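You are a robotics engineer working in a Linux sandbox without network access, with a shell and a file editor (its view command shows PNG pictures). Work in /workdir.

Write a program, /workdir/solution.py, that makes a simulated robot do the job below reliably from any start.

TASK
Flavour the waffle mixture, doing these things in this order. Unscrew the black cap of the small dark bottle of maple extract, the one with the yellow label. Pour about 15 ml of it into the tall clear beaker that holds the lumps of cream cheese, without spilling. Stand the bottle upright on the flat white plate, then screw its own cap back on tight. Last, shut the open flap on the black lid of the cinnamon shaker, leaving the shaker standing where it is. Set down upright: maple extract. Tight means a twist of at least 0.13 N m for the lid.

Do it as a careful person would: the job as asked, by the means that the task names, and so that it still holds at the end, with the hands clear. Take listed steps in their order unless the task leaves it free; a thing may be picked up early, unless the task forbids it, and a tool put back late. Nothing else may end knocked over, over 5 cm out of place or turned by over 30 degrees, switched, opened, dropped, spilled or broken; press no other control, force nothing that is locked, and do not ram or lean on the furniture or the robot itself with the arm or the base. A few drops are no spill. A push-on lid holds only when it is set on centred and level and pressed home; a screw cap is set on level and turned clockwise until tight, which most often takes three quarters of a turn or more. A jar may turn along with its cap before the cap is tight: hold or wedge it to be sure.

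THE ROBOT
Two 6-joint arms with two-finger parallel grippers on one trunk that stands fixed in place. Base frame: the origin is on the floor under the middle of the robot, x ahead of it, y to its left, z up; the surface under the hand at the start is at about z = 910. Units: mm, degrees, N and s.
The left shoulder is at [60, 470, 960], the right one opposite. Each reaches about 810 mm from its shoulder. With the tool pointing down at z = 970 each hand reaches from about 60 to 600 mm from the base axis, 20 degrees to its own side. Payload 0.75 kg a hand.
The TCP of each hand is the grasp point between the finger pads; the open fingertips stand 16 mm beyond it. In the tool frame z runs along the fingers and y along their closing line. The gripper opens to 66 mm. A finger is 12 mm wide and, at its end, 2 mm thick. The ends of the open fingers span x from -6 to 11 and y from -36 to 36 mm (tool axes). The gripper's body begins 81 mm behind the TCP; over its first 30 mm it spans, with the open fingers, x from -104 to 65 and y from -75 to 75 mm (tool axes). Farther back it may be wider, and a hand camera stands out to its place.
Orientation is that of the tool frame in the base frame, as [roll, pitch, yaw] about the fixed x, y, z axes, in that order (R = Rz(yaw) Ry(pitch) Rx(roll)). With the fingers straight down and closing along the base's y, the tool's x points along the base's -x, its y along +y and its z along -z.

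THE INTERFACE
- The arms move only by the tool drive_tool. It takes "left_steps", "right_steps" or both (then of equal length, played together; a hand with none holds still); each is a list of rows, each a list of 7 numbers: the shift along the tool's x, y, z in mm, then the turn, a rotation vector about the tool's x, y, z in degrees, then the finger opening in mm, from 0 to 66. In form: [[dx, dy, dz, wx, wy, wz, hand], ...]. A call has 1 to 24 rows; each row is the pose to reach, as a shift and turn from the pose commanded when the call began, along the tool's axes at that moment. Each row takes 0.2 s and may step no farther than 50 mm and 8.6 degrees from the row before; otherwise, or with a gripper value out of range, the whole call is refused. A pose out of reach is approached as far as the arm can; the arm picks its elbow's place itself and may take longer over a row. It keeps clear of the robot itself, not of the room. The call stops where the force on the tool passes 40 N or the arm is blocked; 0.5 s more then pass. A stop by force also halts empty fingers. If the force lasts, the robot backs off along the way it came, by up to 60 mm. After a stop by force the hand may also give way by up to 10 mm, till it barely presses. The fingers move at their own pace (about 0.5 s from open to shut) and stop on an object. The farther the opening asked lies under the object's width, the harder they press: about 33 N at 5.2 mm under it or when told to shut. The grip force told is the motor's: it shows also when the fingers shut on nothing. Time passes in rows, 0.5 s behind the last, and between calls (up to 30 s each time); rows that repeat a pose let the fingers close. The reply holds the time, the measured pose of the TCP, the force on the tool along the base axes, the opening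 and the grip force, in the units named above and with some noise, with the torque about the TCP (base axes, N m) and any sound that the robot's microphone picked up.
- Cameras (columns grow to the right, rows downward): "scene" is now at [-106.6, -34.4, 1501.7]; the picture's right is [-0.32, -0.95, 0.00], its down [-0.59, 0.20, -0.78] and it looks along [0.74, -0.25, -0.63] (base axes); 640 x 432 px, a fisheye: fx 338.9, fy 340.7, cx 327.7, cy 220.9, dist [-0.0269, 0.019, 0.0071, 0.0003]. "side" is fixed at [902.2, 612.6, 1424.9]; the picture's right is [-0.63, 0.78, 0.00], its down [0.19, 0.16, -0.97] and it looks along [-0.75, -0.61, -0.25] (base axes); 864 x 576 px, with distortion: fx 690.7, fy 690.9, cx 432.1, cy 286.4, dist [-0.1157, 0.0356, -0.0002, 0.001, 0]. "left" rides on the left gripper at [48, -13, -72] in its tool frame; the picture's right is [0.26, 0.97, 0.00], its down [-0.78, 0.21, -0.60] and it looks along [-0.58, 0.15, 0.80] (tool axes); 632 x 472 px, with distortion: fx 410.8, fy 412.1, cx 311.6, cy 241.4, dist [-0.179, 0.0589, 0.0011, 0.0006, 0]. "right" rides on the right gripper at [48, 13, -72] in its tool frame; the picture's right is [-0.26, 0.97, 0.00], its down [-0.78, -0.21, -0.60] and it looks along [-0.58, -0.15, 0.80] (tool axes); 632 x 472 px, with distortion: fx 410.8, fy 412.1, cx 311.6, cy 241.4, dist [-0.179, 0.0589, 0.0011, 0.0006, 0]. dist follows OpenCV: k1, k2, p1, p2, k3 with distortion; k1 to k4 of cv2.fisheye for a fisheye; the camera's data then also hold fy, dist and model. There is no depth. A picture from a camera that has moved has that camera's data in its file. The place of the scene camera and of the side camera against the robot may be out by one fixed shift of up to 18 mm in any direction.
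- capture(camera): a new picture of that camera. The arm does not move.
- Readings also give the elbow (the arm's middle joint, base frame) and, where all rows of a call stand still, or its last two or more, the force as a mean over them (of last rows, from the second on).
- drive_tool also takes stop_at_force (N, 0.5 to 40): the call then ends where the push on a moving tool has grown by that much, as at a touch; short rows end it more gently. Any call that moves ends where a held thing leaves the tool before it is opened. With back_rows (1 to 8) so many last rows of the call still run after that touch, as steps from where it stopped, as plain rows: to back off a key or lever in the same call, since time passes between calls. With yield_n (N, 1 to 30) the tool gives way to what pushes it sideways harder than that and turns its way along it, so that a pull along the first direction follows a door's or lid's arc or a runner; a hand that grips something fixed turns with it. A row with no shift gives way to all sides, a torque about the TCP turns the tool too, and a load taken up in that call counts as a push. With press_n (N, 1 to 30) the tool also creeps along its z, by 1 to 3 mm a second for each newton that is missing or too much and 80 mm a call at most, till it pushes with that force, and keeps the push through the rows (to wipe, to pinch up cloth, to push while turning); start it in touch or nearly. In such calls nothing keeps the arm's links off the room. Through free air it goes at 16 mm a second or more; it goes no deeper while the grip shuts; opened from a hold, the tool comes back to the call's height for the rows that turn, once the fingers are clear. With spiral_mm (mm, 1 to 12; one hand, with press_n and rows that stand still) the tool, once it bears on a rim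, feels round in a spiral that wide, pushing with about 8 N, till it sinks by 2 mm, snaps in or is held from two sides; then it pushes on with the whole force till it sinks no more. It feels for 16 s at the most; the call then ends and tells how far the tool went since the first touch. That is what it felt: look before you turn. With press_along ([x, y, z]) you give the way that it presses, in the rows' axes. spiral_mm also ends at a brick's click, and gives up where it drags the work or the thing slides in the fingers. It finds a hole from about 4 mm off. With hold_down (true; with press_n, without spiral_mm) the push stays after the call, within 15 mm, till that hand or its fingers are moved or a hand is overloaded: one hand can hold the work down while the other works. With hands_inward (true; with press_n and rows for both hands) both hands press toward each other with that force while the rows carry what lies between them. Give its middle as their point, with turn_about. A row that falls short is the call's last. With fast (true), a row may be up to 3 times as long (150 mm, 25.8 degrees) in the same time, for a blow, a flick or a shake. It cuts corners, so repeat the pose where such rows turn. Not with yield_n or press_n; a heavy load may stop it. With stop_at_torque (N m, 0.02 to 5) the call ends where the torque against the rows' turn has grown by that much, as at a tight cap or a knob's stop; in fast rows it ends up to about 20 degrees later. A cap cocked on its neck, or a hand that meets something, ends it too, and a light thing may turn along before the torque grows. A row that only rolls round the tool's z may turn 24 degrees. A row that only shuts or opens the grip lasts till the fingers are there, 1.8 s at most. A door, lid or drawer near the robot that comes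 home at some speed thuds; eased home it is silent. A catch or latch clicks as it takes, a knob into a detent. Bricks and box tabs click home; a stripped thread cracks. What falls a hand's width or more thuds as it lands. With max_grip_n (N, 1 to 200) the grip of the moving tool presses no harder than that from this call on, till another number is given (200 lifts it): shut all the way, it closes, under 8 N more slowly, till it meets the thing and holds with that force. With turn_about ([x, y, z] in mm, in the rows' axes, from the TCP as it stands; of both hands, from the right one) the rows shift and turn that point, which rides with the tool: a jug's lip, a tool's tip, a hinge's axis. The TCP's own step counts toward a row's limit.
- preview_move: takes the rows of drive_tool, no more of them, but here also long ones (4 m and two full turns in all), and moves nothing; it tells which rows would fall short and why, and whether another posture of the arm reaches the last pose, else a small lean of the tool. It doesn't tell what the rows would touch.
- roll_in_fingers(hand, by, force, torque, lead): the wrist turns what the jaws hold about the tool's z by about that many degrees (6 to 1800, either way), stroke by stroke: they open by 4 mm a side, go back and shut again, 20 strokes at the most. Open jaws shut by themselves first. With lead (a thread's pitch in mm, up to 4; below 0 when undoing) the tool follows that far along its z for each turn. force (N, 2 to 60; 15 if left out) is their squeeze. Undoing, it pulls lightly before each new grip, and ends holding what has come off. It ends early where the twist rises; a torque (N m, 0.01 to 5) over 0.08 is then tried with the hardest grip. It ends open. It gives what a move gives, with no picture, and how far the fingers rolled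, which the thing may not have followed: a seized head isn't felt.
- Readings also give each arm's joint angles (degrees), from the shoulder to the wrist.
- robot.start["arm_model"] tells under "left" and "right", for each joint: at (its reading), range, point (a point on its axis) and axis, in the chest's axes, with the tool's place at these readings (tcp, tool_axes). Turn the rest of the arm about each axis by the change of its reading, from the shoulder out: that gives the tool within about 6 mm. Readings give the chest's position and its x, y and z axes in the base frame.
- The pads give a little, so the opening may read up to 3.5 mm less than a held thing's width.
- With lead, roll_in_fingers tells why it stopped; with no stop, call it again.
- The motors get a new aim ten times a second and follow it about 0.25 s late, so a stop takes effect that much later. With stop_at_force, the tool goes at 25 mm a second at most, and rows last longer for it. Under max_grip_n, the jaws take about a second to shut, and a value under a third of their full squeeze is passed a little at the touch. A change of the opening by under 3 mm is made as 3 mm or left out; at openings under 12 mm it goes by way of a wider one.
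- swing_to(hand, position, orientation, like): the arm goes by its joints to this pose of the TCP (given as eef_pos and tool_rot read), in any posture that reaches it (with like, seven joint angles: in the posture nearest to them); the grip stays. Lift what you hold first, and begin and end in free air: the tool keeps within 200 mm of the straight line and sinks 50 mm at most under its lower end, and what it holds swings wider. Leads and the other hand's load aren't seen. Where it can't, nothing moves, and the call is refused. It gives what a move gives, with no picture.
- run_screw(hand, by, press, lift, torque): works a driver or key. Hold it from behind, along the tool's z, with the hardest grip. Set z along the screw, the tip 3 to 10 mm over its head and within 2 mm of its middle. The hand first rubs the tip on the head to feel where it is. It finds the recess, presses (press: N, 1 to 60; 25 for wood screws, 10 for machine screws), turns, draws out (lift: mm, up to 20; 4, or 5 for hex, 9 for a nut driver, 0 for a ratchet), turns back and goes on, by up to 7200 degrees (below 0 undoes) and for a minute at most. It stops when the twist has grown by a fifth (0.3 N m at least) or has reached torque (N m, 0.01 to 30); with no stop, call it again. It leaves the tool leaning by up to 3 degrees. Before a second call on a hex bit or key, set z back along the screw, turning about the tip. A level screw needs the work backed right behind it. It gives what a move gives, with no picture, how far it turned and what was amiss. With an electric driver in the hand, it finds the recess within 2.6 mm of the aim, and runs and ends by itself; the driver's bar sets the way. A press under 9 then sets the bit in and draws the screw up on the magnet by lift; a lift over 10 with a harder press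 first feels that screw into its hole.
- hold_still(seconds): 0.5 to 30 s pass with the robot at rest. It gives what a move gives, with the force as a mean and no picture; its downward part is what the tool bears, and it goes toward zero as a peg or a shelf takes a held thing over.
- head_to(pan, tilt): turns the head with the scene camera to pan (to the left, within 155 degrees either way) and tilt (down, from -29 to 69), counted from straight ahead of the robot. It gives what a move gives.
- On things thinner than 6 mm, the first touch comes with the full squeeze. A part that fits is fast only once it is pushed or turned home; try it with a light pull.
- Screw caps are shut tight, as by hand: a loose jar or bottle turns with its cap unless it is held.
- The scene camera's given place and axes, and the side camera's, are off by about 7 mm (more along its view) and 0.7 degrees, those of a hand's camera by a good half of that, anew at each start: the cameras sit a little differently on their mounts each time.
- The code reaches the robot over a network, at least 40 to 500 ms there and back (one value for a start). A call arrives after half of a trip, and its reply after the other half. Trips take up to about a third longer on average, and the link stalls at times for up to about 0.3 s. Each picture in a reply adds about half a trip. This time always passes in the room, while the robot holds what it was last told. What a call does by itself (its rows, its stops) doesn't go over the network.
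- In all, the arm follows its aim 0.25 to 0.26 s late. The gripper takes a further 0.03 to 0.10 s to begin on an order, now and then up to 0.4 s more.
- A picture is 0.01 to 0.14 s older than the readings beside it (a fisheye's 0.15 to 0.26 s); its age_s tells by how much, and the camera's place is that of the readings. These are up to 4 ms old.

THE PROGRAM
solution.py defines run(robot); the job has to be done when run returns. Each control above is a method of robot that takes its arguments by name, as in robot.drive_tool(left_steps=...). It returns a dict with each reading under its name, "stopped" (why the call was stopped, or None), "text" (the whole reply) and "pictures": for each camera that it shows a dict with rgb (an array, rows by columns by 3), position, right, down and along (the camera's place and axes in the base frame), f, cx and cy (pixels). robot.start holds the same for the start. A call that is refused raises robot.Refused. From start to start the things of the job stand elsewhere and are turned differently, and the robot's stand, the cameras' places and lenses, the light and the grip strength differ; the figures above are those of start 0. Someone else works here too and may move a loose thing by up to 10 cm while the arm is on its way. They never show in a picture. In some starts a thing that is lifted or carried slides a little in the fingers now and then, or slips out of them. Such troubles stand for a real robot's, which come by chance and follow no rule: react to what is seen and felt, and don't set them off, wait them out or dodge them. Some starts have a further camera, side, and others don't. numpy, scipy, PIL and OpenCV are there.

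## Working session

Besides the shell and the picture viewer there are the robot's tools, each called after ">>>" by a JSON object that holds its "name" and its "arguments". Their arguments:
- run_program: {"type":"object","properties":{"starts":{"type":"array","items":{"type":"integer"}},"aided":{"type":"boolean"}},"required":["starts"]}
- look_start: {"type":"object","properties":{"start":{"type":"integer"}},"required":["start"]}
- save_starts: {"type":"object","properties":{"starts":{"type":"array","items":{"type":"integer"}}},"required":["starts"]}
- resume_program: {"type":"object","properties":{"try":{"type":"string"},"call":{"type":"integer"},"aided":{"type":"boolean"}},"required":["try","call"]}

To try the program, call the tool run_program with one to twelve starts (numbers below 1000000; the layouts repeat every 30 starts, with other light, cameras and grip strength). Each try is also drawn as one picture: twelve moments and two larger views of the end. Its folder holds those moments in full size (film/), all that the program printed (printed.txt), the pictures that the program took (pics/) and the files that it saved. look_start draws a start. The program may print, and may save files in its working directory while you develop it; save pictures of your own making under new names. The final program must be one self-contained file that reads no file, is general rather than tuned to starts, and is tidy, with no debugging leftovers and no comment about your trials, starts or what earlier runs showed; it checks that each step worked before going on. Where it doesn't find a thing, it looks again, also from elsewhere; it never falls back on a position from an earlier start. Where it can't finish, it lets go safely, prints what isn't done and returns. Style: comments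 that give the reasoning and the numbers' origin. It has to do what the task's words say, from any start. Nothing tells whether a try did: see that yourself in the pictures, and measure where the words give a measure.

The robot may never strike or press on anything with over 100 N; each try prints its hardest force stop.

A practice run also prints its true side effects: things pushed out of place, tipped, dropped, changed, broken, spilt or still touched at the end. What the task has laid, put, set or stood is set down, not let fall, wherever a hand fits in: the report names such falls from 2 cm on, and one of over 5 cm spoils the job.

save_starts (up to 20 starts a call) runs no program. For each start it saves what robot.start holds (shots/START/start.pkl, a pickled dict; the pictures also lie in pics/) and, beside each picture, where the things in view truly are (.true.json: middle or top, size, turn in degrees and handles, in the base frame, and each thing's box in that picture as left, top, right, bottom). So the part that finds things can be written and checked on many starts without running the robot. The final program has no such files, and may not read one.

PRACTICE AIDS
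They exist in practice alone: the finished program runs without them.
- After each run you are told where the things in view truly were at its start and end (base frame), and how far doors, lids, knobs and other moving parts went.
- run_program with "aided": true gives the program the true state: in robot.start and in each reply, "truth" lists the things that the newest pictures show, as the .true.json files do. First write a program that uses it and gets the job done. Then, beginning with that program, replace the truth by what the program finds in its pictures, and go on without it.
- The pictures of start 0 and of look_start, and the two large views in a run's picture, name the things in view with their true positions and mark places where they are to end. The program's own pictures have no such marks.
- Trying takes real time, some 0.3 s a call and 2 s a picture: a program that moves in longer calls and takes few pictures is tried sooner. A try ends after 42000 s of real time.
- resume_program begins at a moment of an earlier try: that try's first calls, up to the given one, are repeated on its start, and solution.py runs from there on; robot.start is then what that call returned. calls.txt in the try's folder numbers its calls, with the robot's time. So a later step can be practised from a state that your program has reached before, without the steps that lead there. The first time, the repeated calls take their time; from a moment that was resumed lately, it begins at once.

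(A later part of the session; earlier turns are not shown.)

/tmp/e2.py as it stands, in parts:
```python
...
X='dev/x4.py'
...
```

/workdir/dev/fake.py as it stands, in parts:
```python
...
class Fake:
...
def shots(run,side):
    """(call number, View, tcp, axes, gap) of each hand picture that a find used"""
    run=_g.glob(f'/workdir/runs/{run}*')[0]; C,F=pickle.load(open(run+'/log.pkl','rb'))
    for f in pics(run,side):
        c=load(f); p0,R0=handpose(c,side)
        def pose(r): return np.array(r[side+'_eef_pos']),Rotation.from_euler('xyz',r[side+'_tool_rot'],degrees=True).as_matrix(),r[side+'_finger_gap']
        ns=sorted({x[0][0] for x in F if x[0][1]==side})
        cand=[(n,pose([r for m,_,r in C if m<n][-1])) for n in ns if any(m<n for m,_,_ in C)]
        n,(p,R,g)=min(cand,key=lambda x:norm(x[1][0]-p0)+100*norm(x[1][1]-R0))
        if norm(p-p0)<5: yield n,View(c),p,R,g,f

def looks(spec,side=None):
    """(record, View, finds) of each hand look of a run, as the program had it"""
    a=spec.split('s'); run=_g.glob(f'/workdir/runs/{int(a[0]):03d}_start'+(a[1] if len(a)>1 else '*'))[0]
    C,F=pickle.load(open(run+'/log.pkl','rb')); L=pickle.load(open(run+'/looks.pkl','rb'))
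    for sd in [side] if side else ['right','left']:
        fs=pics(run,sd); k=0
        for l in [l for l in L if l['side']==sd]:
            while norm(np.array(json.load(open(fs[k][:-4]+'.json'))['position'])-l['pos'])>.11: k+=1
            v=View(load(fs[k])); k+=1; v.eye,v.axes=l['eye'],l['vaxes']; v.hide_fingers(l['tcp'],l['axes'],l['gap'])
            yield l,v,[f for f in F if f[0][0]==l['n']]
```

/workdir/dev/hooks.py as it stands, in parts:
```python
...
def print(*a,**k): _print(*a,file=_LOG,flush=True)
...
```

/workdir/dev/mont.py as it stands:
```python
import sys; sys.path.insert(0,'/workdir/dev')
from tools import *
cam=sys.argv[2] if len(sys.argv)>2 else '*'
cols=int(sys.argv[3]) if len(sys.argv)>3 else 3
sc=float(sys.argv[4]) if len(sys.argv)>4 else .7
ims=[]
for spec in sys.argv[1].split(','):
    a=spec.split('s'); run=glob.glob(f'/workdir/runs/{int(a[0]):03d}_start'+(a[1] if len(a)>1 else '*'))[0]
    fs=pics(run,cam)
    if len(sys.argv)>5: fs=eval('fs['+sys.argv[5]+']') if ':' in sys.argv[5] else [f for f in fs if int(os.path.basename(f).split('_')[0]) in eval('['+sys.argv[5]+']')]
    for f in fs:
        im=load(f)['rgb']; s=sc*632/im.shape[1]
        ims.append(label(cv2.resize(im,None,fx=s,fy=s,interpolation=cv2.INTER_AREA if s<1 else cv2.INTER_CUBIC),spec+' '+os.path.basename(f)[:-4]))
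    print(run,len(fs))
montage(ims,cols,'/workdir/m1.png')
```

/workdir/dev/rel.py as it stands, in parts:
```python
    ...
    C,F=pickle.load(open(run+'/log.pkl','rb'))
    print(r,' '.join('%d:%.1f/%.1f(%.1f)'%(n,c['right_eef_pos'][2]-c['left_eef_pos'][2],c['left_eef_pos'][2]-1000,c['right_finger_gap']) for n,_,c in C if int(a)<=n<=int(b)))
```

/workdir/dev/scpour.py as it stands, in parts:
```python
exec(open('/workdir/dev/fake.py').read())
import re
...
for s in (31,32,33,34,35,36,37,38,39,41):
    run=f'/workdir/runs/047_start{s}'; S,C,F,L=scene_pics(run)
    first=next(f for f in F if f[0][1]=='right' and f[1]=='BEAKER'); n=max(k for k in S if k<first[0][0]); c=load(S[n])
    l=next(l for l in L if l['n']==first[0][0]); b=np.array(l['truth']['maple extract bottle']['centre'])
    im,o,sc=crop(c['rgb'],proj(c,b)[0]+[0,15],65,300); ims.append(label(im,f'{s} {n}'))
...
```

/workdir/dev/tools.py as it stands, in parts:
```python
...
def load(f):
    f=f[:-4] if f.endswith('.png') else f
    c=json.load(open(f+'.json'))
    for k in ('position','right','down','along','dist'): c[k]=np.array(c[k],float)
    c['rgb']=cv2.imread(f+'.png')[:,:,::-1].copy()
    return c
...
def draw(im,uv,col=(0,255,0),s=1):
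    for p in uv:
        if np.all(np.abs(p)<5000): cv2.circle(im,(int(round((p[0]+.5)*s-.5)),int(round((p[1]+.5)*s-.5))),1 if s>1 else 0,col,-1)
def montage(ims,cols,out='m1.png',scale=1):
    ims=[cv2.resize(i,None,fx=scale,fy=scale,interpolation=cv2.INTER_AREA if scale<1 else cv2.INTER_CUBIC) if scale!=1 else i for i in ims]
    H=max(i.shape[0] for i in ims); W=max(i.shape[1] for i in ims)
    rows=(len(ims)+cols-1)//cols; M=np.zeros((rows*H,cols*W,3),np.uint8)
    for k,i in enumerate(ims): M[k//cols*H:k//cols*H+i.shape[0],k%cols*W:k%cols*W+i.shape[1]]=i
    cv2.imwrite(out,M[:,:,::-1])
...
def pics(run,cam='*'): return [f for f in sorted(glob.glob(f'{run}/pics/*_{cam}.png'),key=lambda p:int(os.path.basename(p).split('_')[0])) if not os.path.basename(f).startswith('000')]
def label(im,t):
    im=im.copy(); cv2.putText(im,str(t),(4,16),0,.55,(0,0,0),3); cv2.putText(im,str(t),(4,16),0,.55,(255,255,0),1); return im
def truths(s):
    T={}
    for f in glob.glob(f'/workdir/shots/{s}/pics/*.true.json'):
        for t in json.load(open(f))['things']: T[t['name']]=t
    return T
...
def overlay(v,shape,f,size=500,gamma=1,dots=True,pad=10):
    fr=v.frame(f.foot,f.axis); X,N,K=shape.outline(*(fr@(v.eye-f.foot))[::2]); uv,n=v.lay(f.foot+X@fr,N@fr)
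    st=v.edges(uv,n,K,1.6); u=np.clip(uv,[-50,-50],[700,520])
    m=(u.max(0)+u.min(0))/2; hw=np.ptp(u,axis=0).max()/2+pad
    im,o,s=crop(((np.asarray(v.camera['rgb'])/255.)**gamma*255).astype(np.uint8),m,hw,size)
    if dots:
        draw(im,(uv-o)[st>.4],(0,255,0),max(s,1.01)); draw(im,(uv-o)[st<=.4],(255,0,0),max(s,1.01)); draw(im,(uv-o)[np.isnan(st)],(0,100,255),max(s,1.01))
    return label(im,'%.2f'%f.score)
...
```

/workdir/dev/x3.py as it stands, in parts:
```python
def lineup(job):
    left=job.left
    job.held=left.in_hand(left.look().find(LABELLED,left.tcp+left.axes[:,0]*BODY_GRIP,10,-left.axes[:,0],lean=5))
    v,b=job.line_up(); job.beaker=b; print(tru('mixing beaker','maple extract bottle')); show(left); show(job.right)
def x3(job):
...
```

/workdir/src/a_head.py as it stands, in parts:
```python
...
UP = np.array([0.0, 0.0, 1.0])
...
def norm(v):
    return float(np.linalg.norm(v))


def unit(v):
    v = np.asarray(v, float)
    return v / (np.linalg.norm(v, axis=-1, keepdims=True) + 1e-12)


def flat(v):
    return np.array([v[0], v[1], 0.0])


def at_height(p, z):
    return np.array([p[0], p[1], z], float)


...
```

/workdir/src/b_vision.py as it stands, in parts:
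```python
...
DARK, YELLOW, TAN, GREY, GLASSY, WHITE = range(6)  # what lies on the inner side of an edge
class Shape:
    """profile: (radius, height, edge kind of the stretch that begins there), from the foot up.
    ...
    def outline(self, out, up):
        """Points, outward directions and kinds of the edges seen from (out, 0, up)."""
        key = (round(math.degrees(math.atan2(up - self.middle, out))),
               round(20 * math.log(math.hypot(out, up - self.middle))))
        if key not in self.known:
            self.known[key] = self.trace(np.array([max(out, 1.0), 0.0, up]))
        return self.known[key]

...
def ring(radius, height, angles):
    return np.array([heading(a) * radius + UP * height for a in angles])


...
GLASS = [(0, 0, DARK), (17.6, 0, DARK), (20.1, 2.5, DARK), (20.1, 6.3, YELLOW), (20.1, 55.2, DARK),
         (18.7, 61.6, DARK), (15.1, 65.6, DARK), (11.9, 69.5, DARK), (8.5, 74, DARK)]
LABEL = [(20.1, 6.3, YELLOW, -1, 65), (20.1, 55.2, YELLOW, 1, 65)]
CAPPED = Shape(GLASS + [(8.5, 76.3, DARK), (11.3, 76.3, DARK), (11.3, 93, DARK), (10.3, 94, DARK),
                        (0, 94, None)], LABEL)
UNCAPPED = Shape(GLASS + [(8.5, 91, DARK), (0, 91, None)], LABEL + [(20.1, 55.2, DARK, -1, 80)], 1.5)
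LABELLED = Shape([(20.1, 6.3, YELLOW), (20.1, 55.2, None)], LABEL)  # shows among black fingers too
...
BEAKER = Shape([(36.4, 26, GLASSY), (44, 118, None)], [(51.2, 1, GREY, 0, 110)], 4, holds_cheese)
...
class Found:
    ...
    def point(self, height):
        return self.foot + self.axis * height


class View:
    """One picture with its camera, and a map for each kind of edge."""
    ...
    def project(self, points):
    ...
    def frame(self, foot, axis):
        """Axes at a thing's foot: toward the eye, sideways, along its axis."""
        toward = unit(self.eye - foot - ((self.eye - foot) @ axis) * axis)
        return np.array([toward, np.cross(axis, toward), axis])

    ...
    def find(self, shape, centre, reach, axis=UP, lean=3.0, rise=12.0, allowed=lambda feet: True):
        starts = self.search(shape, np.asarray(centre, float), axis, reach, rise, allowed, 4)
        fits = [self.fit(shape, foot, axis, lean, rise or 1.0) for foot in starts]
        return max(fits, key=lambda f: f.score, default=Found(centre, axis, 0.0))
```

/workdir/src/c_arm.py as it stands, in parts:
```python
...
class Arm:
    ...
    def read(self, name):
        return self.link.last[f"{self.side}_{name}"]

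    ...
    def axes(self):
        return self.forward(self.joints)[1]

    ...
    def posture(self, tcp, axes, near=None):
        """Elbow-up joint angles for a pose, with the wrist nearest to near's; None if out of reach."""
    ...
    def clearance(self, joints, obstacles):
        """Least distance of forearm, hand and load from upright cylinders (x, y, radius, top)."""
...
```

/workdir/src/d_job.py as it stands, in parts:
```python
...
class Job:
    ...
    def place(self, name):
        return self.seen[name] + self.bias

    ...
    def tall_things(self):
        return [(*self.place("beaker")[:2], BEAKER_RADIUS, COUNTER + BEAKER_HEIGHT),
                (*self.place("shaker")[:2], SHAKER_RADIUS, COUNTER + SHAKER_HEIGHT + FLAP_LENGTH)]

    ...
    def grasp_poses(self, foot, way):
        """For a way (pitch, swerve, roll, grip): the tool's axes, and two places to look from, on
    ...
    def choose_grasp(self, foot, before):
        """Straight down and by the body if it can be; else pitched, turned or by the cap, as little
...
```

View /workdir/m1.png

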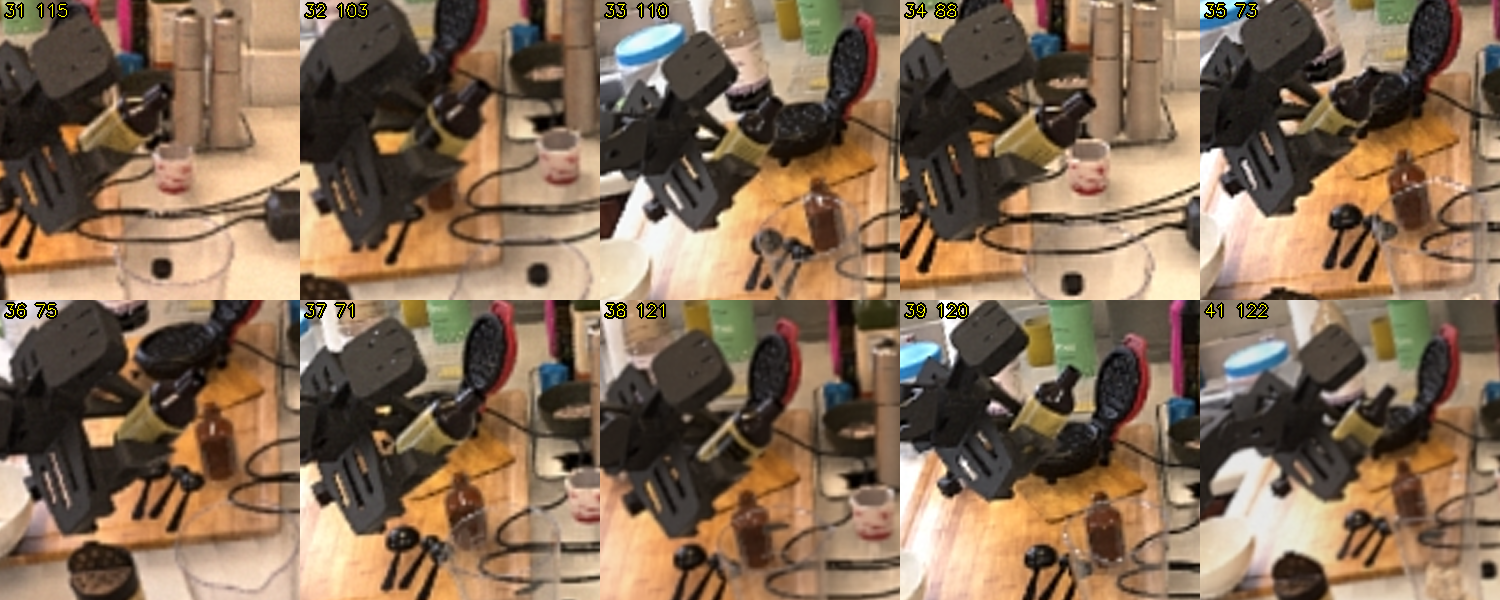

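```bash
cd /workdir && cat > dev/tri.py <<'E'
exec(open('/workdir/dev/fake.py').read())
def scene_pics(run):
    C,F=pickle.load(open(run+'/log.pkl','rb')); have={c[0] for c in C}; L=pickle.load(open(run+'/looks.pkl','rb')); hand={l['n'] for l in L}
    ns=[n for n in range(1,max(have)+1) if n not in have and n not in hand]
    return dict(zip(ns,pics(run,'scene'))),C,F,L
UPPER=Shape([(20.1,32,YELLOW)]+GLASS[4:]+[(8.5,91,DARK),(0,91,None)],[LABEL[1],(20.1,55.2,DARK,-1,80)],1.5)
SH=dict(LAB=LABELLED,UNC=UNCAPPED,UPP=UPPER)
ims=[]
for s in (31,32,33,34,35,36,37,38,39,41):
    run=f'/workdir/runs/047_start{s}'; S,C,F,L=scene_pics(run)
    first=next(f for f in F if f[0][1]=='right' and f[1]=='BEAKER'); n1=first[0][0]; n=max(k for k in S if k<n1); v=View(load(S[n]))
    l=next(l for l in L if l['n']==n1); b=np.array(l['truth']['maple extract bottle']['centre']); bk=at_height(l['truth']['mixing beaker']['centre'],910)
    sb=at_height([f for f in F if f[0][0]==n and f[1]=='BEAKER'][0][3],910)
    r=[c[2] for c in C if c[0]<n1][-1]; R=Rotation.from_euler('xyz',r['left_tool_rot'],degrees=True).as_matrix(); ax=-R[:,0]; foot=np.array(r['left_eef_pos'])-22*ax
    print(s,'true-read',b-(foot+45.5*ax),'scene beaker err',sb-bk)
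    for k,sh in SH.items():
        f=v.find(sh,foot,45,ax,lean=3,rise=30)
        ray=unit(f.point(45.5)-v.eye); e=(f.point(45.5)-sb)-(b-bk)
        print('    scene',k,'%.2f'%f.score,'across',v.axes[:2]@(e-ray*(e@ray)),'depth %.0f'%(e@ray))
        if k==sys.argv[1]: ims.append(overlay(v,sh,f,300))
    for ll,vv,fs in looks(f'47s{s}','right'):
        if not any(f[1]=='BEAKER' for f in fs) or len(fs)<2: continue
        B=Found(*fs[0][3:]); b=np.array(ll['truth']['maple extract bottle']['centre']); out=''
        r=[c[2] for c in C if c[0]<ll['n']][-1]; R=Rotation.from_euler('xyz',r['left_tool_rot'],degrees=True).as_matrix(); ax=-R[:,0]; foot=np.array(r['left_eef_pos'])-22*ax
        for k,sh in SH.items():
            f=vv.find(sh,foot,45,ax,lean=5,rise=30); ray=unit(f.point(45.5)-vv.eye); e=(f.point(45.5)-B.point(190))-(b-bk-190*UP)
            side=unit(np.cross(UP,ray)); out+=' | %s %.2f %4.0f %4.0f d%4.0f'%(k,f.score,e@side,e@np.cross(ray,side),e@ray)
        print('    hand',ll['n'],out)
        if ll['n']>n1+7: break
montage(ims,5,'/workdir/m1.png')
E
python3 dev/tri.py UPP
```

```text
31 true-read [-10.6  -3.6   5.2] scene beaker err [-10.1  19.6   0. ]
    scene LAB 0.50 across [ 2.4 -0.8] depth 91
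    scene UNC 0.37 across [1.6 1.3] depth 80
    scene UPP 0.50 across [2. 1.] depth 85
    hand 117  | LAB 0.53   -1   -2 d  15 | UNC 0.65   -1   -2 d  14 | UPP 0.79   -2   -2 d  19
    hand 121  | LAB 0.51   -1   -1 d  24 | UNC 0.62   -2   -1 d  16 | UPP 0.75   -2   -0 d  20
    hand 123  | LAB 0.50   -1   -1 d  20 | UNC 0.62   -1   -1 d  15 | UPP 0.75   -2   -0 d  18
32 true-read [-1.5 11.9  5.8] scene beaker err [-4.   0.7  0. ]
    scene LAB 0.39 across [-0.8  1.7] depth -9
    scene UNC 0.42 across [-0.  4.] depth 41
    scene UPP 0.66 across [0.1 3.9] depth 43
    hand 105  | LAB 0.63    7    1 d  19 | UNC 0.70    7    2 d   6 | UPP 0.84    6    4 d  28
    hand 108  | LAB 0.64    7    2 d  18 | UNC 0.71    7    2 d   2 | UPP 0.78    6    4 d  24
    hand 111  | LAB 0.59    5    1 d  26 | UNC 0.65    6    2 d   2 | UPP 0.74    5    3 d  15
    hand 113  | LAB 0.60    5    1 d  18 | UNC 0.65    6    3 d   1 | UPP 0.72    5    4 d  12
33 true-read [ 0.5  3.5 -5.1] scene beaker err [-19.1   0.7   0. ]
    scene LAB 0.46 across [2.2 6.1] depth 34
    scene UNC 0.40 across [2.  9.6] depth 51
    scene UPP 0.53 across [2.5 8.9] depth 68
    hand 112  | LAB 0.64   -2    0 d   6 | UNC 0.71   -3   -0 d   8 | UPP 0.91   -3    1 d  17
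    hand 115  | LAB 0.59   -2    1 d   0 | UNC 0.67   -3    0 d   7 | UPP 0.86   -3    1 d  15
    hand 117  | LAB 0.60   -4   -0 d  73 | UNC 0.67   -2    0 d   6 | UPP 0.86   -2    1 d  12
    hand 119  | LAB 0.59   -1    2 d  -0 | UNC 0.67   -2    1 d   5 | UPP 0.88   -2    2 d  10
    hand 121  | LAB 0.59   -2    1 d  -0 | UNC 0.68   -3    0 d   7 | UPP 0.86   -3    1 d  14
34 true-read [ 0.2  0.8 -3.3] scene beaker err [-4.9  8.7  0. ]
    scene LAB 0.54 across [7.4 7.9] depth 77
    scene UNC 0.42 across [6.1 9.4] depth 27
    scene UPP 0.54 across [4.6 7. ] depth 6
    hand 90  | LAB 0.66   -2   -1 d  68 | UNC 0.65   -1    1 d   1 | UPP 0.85   -1    1 d   4
    hand 93  | LAB 0.62    2    2 d  55 | UNC 0.63    3    3 d  -2 | UPP 0.82    3    4 d   1
    hand 96  | LAB 0.65    1    1 d  56 | UNC 0.62    2    3 d  -0 | UPP 0.82    1    4 d   2
    hand 98  | LAB 0.67    3    0 d  48 | UNC 0.58    4    2 d  -1 | UPP 0.73    4    2 d  -1
35 true-read [-4.5  5.3  0.6] scene beaker err [ 6.7 10.6  0. ]
    scene LAB 0.47 across [-0.9 -6.8] depth 44
    scene UNC 0.45 across [ 1.9 -3.1] depth 36
    scene UPP 0.63 across [ 2.4 -3.6] depth 50
    hand 75  | LAB 0.60   -6    1 d   1 | UNC 0.68   -6    1 d   4 | UPP 0.84   -6    1 d   5
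    hand 77  | LAB 0.64   -6    0 d   9 | UNC 0.71   -6    0 d   6 | UPP 0.88   -6    1 d   7
    hand 79  | LAB 0.54   -5    1 d  -0 | UNC 0.64   -5    1 d   5 | UPP 0.82   -5    1 d   6
    hand 81  | LAB 0.50   -6   -2 d  43 | UNC 0.63   -5    1 d   5 | UPP 0.81   -5    1 d   5
    hand 83  | LAB 0.59   -5   -1 d  30 | UNC 0.68   -5    1 d   5 | UPP 0.78   -5    1 d   5
36 true-read [-3.4  1.1  0.2] scene beaker err [18.7 -5.3  0. ]
    scene LAB 0.52 across [-0.1  4.5] depth 31
    scene UNC 0.41 across [1.5 5. ] depth 26
    scene UPP 0.56 across [3.3 8.5] depth 50
    hand 77  | LAB 0.59    3    2 d  -2 | UNC 0.65    3    2 d   2 | UPP 0.72    2    3 d   8
    hand 79  | LAB 0.56    4    2 d  -7 | UNC 0.62    3    1 d  -0 | UPP 0.70    3    2 d   1
    hand 81  | LAB 0.55    3    2 d -11 | UNC 0.61    3    1 d   1 | UPP 0.69    3    2 d   3
37 true-read [-3.2  0.4 -0.9] scene beaker err [-0.2  4.7  0. ]
    scene LAB 0.58 across [43.4 15.8] depth 49
    scene UNC 0.30 across [-4.8  4.4] depth -26
    scene UPP 0.47 across [-0.1  9.3] depth 61
    hand 73  | LAB 0.63   18    0 d   0 | UNC 0.69   17    0 d   2 | UPP 0.85   17    1 d   6
    hand 76  | LAB 0.65   19    1 d   6 | UNC 0.71   18    1 d   8 | UPP 0.88   18    2 d  10
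    hand 78  | LAB 0.47   15    3 d -13 | UNC 0.63   15    2 d   6 | UPP 0.80   14    2 d   7
    hand 81  | LAB 0.57   17    1 d  -7 | UNC 0.65   17    1 d   5 | UPP 0.82   16    1 d   7
38 true-read [-4.7  1.2  1.8] scene beaker err [-9.4 12.2  0. ]
    scene LAB 0.53 across [40.8 28.3] depth 84
    scene UNC 0.31 across [ 8.3 11. ] depth 70
    scene UPP 0.49 across [ 8.5 10.2] depth 81
    hand 123  | LAB 0.60   -2    4 d  -5 | UNC 0.64   -2    4 d  -2 | UPP 0.80   -2    5 d  -1
    hand 127  | LAB 0.61   -2    4 d -12 | UNC 0.66   -3    3 d   2 | UPP 0.78   -4    4 d  10
    hand 129  | LAB 0.55   -3    4 d -17 | UNC 0.61   -3    3 d   3 | UPP 0.73   -4    3 d   6
    hand 131  | LAB 0.55   -3    3 d  -7 | UNC 0.62   -4    2 d   5 | UPP 0.74   -4    3 d   9
39 true-read [-8.3  7.8 17.3] scene beaker err [19.8  4.9  0. ]
    scene LAB 0.53 across [ 0.3 -1.9] depth -13
    scene UNC 0.60 across [-0.9  0.1] depth 7
    scene UPP 0.86 across [ 0.6 -0.4] depth 44
    hand 122  | LAB 0.56   -9    4 d  31 | UNC 0.59   -6    2 d   2 | UPP 0.47   -7    3 d  -0
    hand 125  | LAB 0.51   -5    1 d  15 | UNC 0.48   -5    1 d  12 | UPP 0.27   12  -28 d  17
    hand 128  | LAB 0.55   -4    3 d  -6 | UNC 0.69   -3    2 d   1 | UPP 0.91   -4    2 d   7
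    hand 130  | LAB 0.54   -6    3 d   3 | UNC 0.67   -5    1 d   4 | UPP 0.90   -5    2 d  10
41 true-read [-5.8 -4.4  0.2] scene beaker err [  1.8 -18.2   0. ]
    scene LAB 0.48 across [-2.3  7.8] depth 72
    scene UNC 0.52 across [-2.6  8.9] depth 97
    scene UPP 0.70 across [-2.1 10.3] depth 66
    hand 124  | LAB 0.69    3   -1 d  18 | UNC 0.74    2   -1 d  14 | UPP 0.95    1    0 d  18
    hand 129  | LAB 0.65    3    1 d   8 | UNC 0.74    3    1 d   4 | UPP 0.95    2    2 d   6
```

```bash
cd /workdir && cat > dev/bk.py <<'E'
exec(open('/workdir/dev/fake.py').read())
ims=[]
for s in (37,32,35,39,31,34):
    for ll,vv,fs in looks(f'47s{s}','right'):
        if not any(f[1]=='BEAKER' for f in fs) or len(fs)<2: continue
        B=Found(*fs[0][3:]); im=((vv.camera['rgb']/255.)**.8*255).astype(np.uint8)
        fr=vv.frame(B.foot,B.axis); X,N,K=BEAKER.outline(*(fr@(vv.eye-B.foot))[::2]); draw(im,vv.project(B.foot+X@fr),(255,0,0)); draw(im,vv.project(B.foot+ring(50,190,range(0,360,6))@fr),(255,0,0))
        ims.append(label(im[::-1,::-1].copy(),f'{s} {B.axis[:2]*57.3}')); break
montage(ims,3,'/workdir/m1.png',.8)
E
python3 dev/bk.py
```

```text
(no output)
```

View /workdir/m1.png

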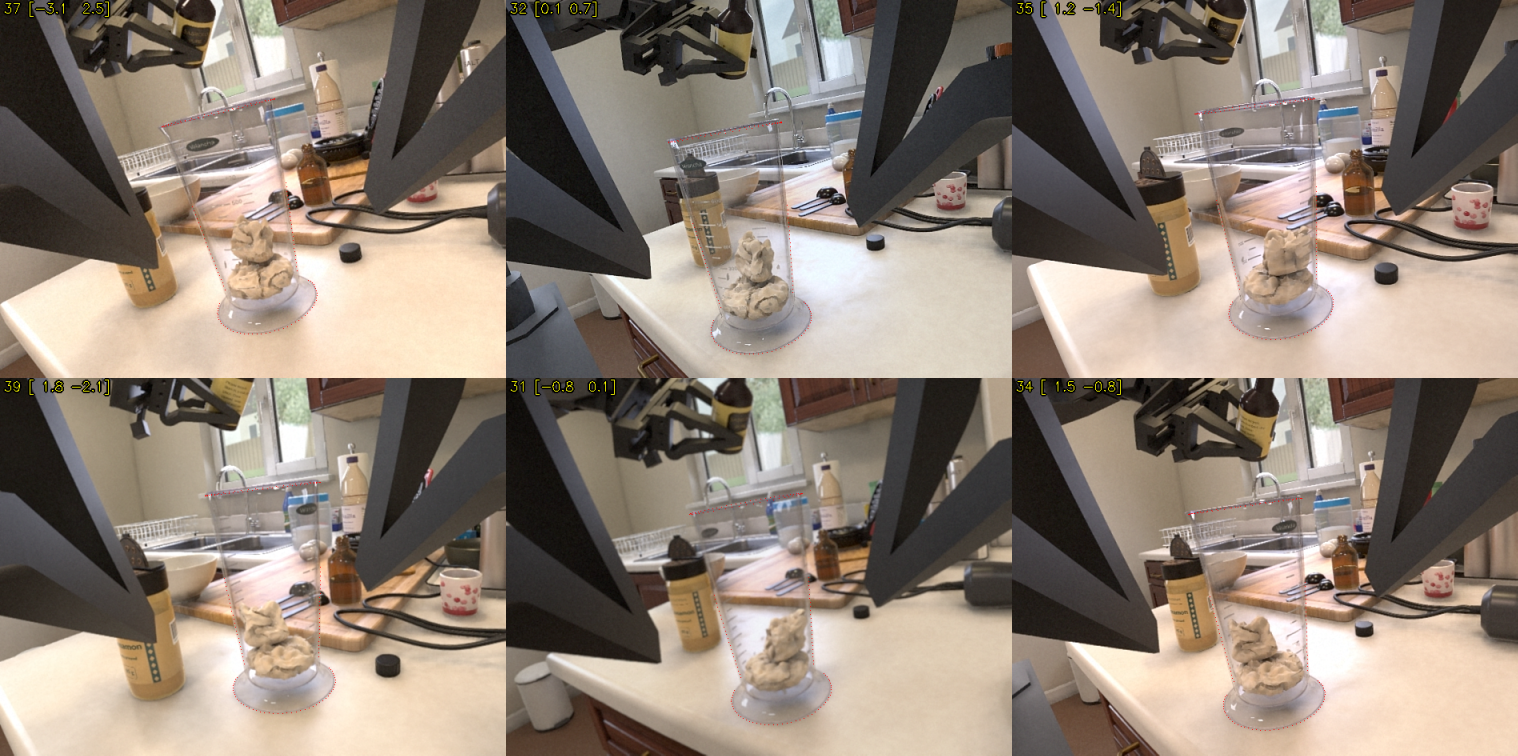

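```bash
cd /workdir && cat > dev/lh.py <<'E'
exec(open('/workdir/dev/fake.py').read())
ims=[]
LOWER=Shape(GLASS[:6]+[(15.1,65.6,None)],LABEL[:1],1.5)
for spec in ['47s%d'%s for s in (30,31,32,33,34,35,36,37,38,39,41)]:
    out=spec
    P={}
    for ll,vv,fs in looks(spec,'left'):
        if not fs or fs[0][1]!='LABELLED': continue
        B=Found(*fs[0][3:])
        for k,sh in (('LAB',LABELLED),('CAP',CAPPED),('LOW',LOWER)):
            f=vv.find(sh,B.foot,12,UP,lean=4,rise=12); P.setdefault(k,[]).append((f.score,f.point(22)))
        if spec in sys.argv[1]: ims.append(overlay(vv,LABELLED,B,250,pad=40,gamma=.8))
    ref=np.mean([P[k][-1][1] for k in P],0)
    for k in P: print(spec,k,' | '.join('%.2f %s'%(s,p-ref) for s,p in P[k]))
montage(ims,6,'/workdir/m1.png')
E
python3 dev/lh.py 47s30,47s39,47s34,47s37; grep -h "fingers 0 .* left" runs/047*/log.txt | awk '{for(i=1;i<NF;i++) if($i=="gap" && $(i+1)>20) printf "%s ", $(i+1)}'
```

```text
47s30 LAB 0.72 [-9.4  4.4 -0.4] | 0.69 [-3.4  1.4 -1.1] | 0.64 [ 1.  -2.1  3.9]
47s30 CAP 0.46 [-9.2  4.  -0.4] | 0.36 [-3.5  2.2 -1.9] | 0.28 [-0.6  1.1 -1.9]
47s30 LOW 0.59 [-8.9  2.1  1.2] | 0.41 [-3.2  0.8 -0.6] | 0.33 [-0.5  1.  -2.1]
47s31 LAB 0.81 [ 2.2  0.6 -4.3] | 0.76 [ 1.5  0.7 -2.8] | 0.69 [-0.  -0.   1.7]
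47s31 CAP 0.56 [ 2.1  1.1 -4.8] | 0.45 [ 1.2  1.6 -3.6] | 0.28 [ 0.   0.1 -0.9]
47s31 LOW 0.68 [ 2.2  0.7 -4.8] | 0.59 [ 1.3  1.3 -3.5] | 0.40 [ 0.  -0.  -0.8]
47s32 LAB 0.84 [-3.3  3.5  3.1] | 0.81 [-2.8  1.5 -2.3] | 0.64 [-1.   1.4 -0.5]
47s32 CAP 0.51 [-3.4  4.4  2.4] | 0.39 [-2.8  1.7 -2.4] | 0.29 [-1.4  2.3 -1.7]
47s32 LOW 0.70 [-3.3  3.7  2.5] | 0.50 [-2.8  1.6 -2.4] | 0.34 [ 2.4 -3.7  2.2]
47s33 LAB 0.83 [-0.3 -2.7  2.3] | 0.78 [ 0.3 -1.   0.3] | 0.64 [ 0.7 -1.   1.2]
47s33 CAP 0.55 [-0.3 -2.   1.8] | 0.42 [ 0.2 -0.8 -0.1] | 0.23 [-2.2  3.4 -1.3]
47s33 LOW 0.74 [-0.3 -2.4  1.9] | 0.55 [ 0.3 -0.9  0. ] | 0.36 [ 1.6 -2.4  0. ]
47s34 LAB 0.82 [ 0.3 -0.   1.3] | 0.75 [0.1 0.1 1.2] | 0.65 [-0.4  0.6  1. ]
47s34 CAP 0.49 [ 0.3 -0.4  1.4] | 0.36 [-0.3  1.2  0. ] | 0.31 [ 0.2 -0.3 -0.4]
47s34 LOW 0.65 [ 0.3 -0.5  1.4] | 0.44 [-0.1  0.8  0.2] | 0.35 [ 0.2 -0.4 -0.5]
47s35 LAB 0.70 [-0.5  2.8  2.9] | 0.74 [0.2 0.7 0.3] | 0.63 [-0.6  0.9  1.3]
47s35 CAP 0.47 [-0.4  2.4  2.9] | 0.35 [-0.1  1.5 -0.6] | 0.31 [ 0.3 -0.4 -0.5]
47s35 LOW 0.54 [0.  1.4 3.1] | 0.46 [ 0.   1.2 -0.5] | 0.38 [ 0.3 -0.5 -0.7]
47s36 LAB 0.70 [-2.2  3.4 -4. ] | 0.78 [ 1.3 -0.1 -1.3] | 0.70 [-0.1  0.2  0.6]
47s36 CAP 0.47 [-2.3  3.6 -4.1] | 0.45 [ 1.1  0.6 -2. ] | 0.28 [-0.2  0.4  0.4]
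47s36 LOW 0.54 [-2.2  3.3 -4.2] | 0.54 [ 1.2  0.5 -2. ] | 0.41 [ 0.3 -0.6 -1.1]
47s37 LAB 0.83 [ 1.8 -4.8 -0.5] | 0.79 [ 1.8 -2.7 -0.3] | 0.64 [ 1.5 -2.3  1.8]
47s37 CAP 0.60 [ 1.7 -4.4 -1. ] | 0.51 [ 1.6 -2.2 -1.1] | 0.28 [-2.4  3.8 -1.2]
47s37 LOW 0.67 [ 2.2 -6.2  0.3] | 0.52 [ 1.7 -2.5 -1. ] | 0.32 [ 0.9 -1.5 -0.6]
47s38 LAB 0.76 [ 1.8 -2.  -1.4] | 0.67 [ 1.6 -1.9 -0.4] | 0.56 [ 3.4 -5.3  4.2]
47s38 CAP 0.45 [ 1.7 -1.4 -2. ] | 0.39 [ 1.   0.2 -2. ] | 0.27 [-2.   3.1 -2.1]
47s38 LOW 0.69 [ 1.7 -1.9 -2. ] | 0.50 [ 1.3 -0.9 -1.7] | 0.39 [-1.4  2.2 -2.1]
47s39 LAB 0.79 [-3.8 -1.3 -5.8] | 0.73 [-4.1 -1.9 -3. ] | 0.66 [ 0.1 -0.3  0.5]
47s39 CAP 0.30 [-3.9 -0.7 -6.1] | 0.43 [-4.2 -1.6 -3.3] | 0.26 [-0.1  0.3 -0.3]
47s39 LOW 0.56 [-3.8 -1.2 -7. ] | 0.52 [-4.2 -1.3 -3.4] | 0.30 [-0.   0.  -0.2]
47s41 LAB 0.79 [ 7.3 -2.6  5.3] | 0.81 [ 6.1 -1.9  7.6] | 0.69 [-0.2  0.4  0.7]
47s41 CAP 0.54 [ 6.7 -1.2  4.1] | 0.45 [ 5.6 -0.5  6.3] | 0.37 [ 0.1 -0.1 -0.4]
47s41 LOW 0.61 [ 7.  -2.1  4.1] | 0.59 [ 5.7 -0.7  6.3] | 0.47 [ 0.1 -0.2 -0.3]
34.2 35.5 34.7 35.5 35.7 35.5 35.7 35.6 36.0 37.2 36.1 
```

View /workdir/m1.png

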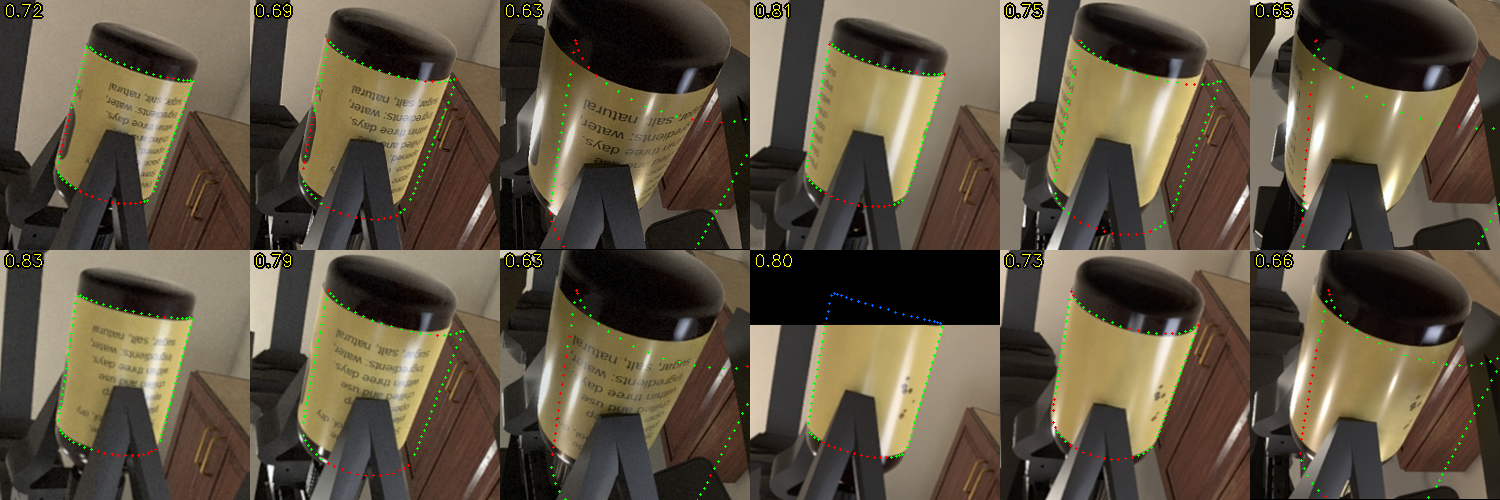

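```bash
cd /workdir && cat > dev/grasps.py <<'E'
exec(open('/workdir/dev/fake.py').read())
import multiprocessing as mp
def one(s):
    T=truths(s); job=Job(Fake(s)); out=[]
    for sh in [(0,0),(20,0),(-20,0),(0,20),(0,-20),(14,14)]:
        job.seen={k:at_height(T[n]['centre'],910) for k,n in dict(bottle='maple extract bottle',beaker='mixing beaker',plate='side plate',shaker='cinnamon shaker flap').items()}
        job.bias=np.array([*sh,0.]); foot=job.place('bottle')
        try:
            w=job.choose_grasp(foot,None); axes,pl=job.grasp_poses(foot,w)
            room=job.right.clearance(np.array([job.right.posture(p,axes,job.home[job.right]) for p in pl]),job.tall_things())
            out.append('%s r%.0f'%(','.join('%d'%x for x in w),room.min()))
        except Trouble: out.append('FAIL')
    return '%2d d%.0f b%.0f '%(s,norm(flat(job.seen['bottle']-job.right.shoulder)),norm(job.seen['bottle']-job.seen['beaker']))+' | '.join(out)
with mp.Pool(8) as p: print('\n'.join(p.map(one,range(20))))
E
nproc; time python3 dev/grasps.py; grep -h "way" runs/04[23]_start10/log.txt
```

```text
2
 0 d569 b173 75,0,0,45 r48 | 75,0,0,45 r47 | 75,0,0,45 r50 | 75,0,0,45 r50 | 75,0,0,45 r47 | 75,0,0,45 r49
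 1 d593 b137 62,60,0,45 r23 | 50,60,0,45 r22 | 62,60,0,45 r25 | 50,60,0,45 r25 | 62,60,0,45 r22 | 50,60,0,45 r24
 2 d385 b153 62,0,0,45 r50 | 75,-30,0,45 r36 | 90,0,45,45 r31 | 62,0,0,45 r50 | 75,-30,0,45 r35 | 75,-30,0,45 r35
 3 d617 b124 50,0,0,45 r49 | 50,0,0,45 r48 | 50,0,0,45 r50 | 50,0,0,45 r50 | 50,0,0,45 r49 | 50,0,0,45 r49
 4 d310 b211 90,0,0,45 r67 | 90,0,0,45 r70 | 90,0,0,45 r65 | 90,0,0,45 r64 | 90,0,0,45 r71 | 90,0,0,45 r67
 5 d448 b189 90,0,45,45 r62 | 90,0,45,45 r61 | 90,0,45,45 r63 | 90,0,45,45 r63 | 90,0,45,45 r61 | 90,0,45,45 r62
 6 d412 b232 90,0,0,45 r106 | 90,0,0,45 r108 | 90,0,0,45 r103 | 90,0,0,45 r103 | 90,0,0,45 r108 | 90,0,0,45 r106
 7 d419 b233 90,0,0,45 r89 | 90,0,0,45 r91 | 90,0,0,45 r87 | 90,0,0,45 r87 | 90,0,0,45 r92 | 90,0,0,45 r89
 8 d585 b87 50,-30,0,45 r13 | 50,-30,0,45 r13 | 50,-30,0,45 r13 | 50,-30,0,45 r13 | 50,-30,0,45 r13 | 50,-30,0,45 r13
 9 d531 b158 75,0,0,45 r39 | 75,0,0,45 r40 | 75,0,0,45 r38 | 75,0,0,45 r38 | 75,0,0,45 r40 | 75,0,0,45 r39
10 d558 b108 50,-45,0,45 r33 | 50,-45,0,45 r33 | 50,-60,0,45 r34 | 50,-45,0,45 r33 | 50,-45,0,45 r33 | 50,-45,0,45 r33
11 d664 b166 50,0,0,45 r82 | 50,0,0,45 r81 | 62,0,0,45 r65 | 50,0,0,45 r82 | 62,0,0,45 r66 | 50,0,0,45 r82
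12 d533 b104 50,45,0,45 r29 | 50,45,0,45 r29 | 50,45,0,45 r29 | 50,45,0,45 r29 | 50,45,0,45 r29 | 50,45,0,45 r29
13 d373 b154 75,-30,0,45 r36 | 75,-30,0,45 r37 | 90,0,45,45 r33 | 90,0,45,45 r32 | 75,-30,0,45 r37 | 75,-30,0,45 r36
14 d485 b181 90,0,0,45 r56 | 90,0,0,45 r55 | 90,0,0,45 r57 | 90,0,0,45 r57 | 90,0,0,45 r54 | 90,0,0,45 r56
15 d568 b163 75,30,0,45 r35 | 75,30,0,45 r34 | 75,30,0,45 r36 | 75,30,0,45 r36 | 75,45,0,45 r47 | 75,30,0,45 r35
16 d577 b255 75,0,0,45 r143 | 75,0,0,45 r144 | 75,0,0,45 r142 | 75,0,0,45 r142 | 75,0,0,45 r144 | 75,0,0,45 r143
17 d421 b174 90,0,-45,45 r48 | 90,0,-45,45 r45 | 90,0,-45,45 r50 | 90,0,-45,45 r50 | 90,0,-45,45 r45 | 90,0,-45,45 r47
18 d455 b157 90,0,90,45 r34 | 75,15,0,45 r40 | 90,0,90,45 r35 | 90,0,90,45 r35 | 75,15,0,45 r41 | 90,0,90,45 r33
19 d672 b144 50,0,0,45 r65 | 50,0,0,45 r66 | 50,0,0,45 r64 | 50,0,0,45 r65 | 62,0,0,45 r43 | 50,0,0,45 r66
real	0m53.996s
user	1m35.390s
sys	0m6.159s
grep: runs/04[23]_start10/log.txt: No such file or directory
```

```bash
cd /workdir && python3 - <<'E'
import pickle,numpy as np
np.set_printoptions(precision=1,suppress=True)
C,F=pickle.load(open('runs/047_start40/log.pkl','rb'))
for f in F: print(f[0],f[1],f[3],f[4],round(f[5],2))
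E
python3 dev/mont.py 47s40 scene 2 1 0:2; ls runs/047_start40/pics
```

```text
(3, 'scene') CAPPED [340.1   3.5 909.9] [ 0. -0.  1.] 0.56
(3, 'scene') BEAKER [440.  -12.7 909.9] [ 0. -0.  1.] 0.74
(3, 'scene') PLATE [ 383.3 -200.   909.8] [ 0. -0.  1.] 0.65
(3, 'scene') SHAKER [402.4 131.7 909.8] [-0.  0.  1.] 0.65
(4, 'scene') CAPPED [340.2   3.3 909.9] [ 0. -0.  1.] 0.56
(4, 'scene') BEAKER [439.3 -12.5 909.9] [ 0. -0.  1.] 0.78
(4, 'scene') PLATE [ 383.4 -199.9  909.8] [ 0. -0.  1.] 0.65
(4, 'scene') SHAKER [402.4 131.7 909.8] [-0.  0.  1.] 0.66
(6, 'scene') CAPPED [341.3   7.7 910. ] [-0. -0.  1.] 0.23
(7, 'right') CAPPED [362.4  -9.8 901.4] [ 0.1 -0.   1. ] 0.69
/workdir/runs/047_start40 2
000_left.json
000_left.png
000_right.json
000_right.png
000_scene.json
000_scene.png
000_side.json
000_side.png
003_scene.json
003_scene.png
004_scene.json
004_scene.png
007_scene.json
007_scene.png
008_right.json
008_right.png
009_scene.json
009_scene.png
010_left.json
010_left.png
011_right.json
011_right.png
```

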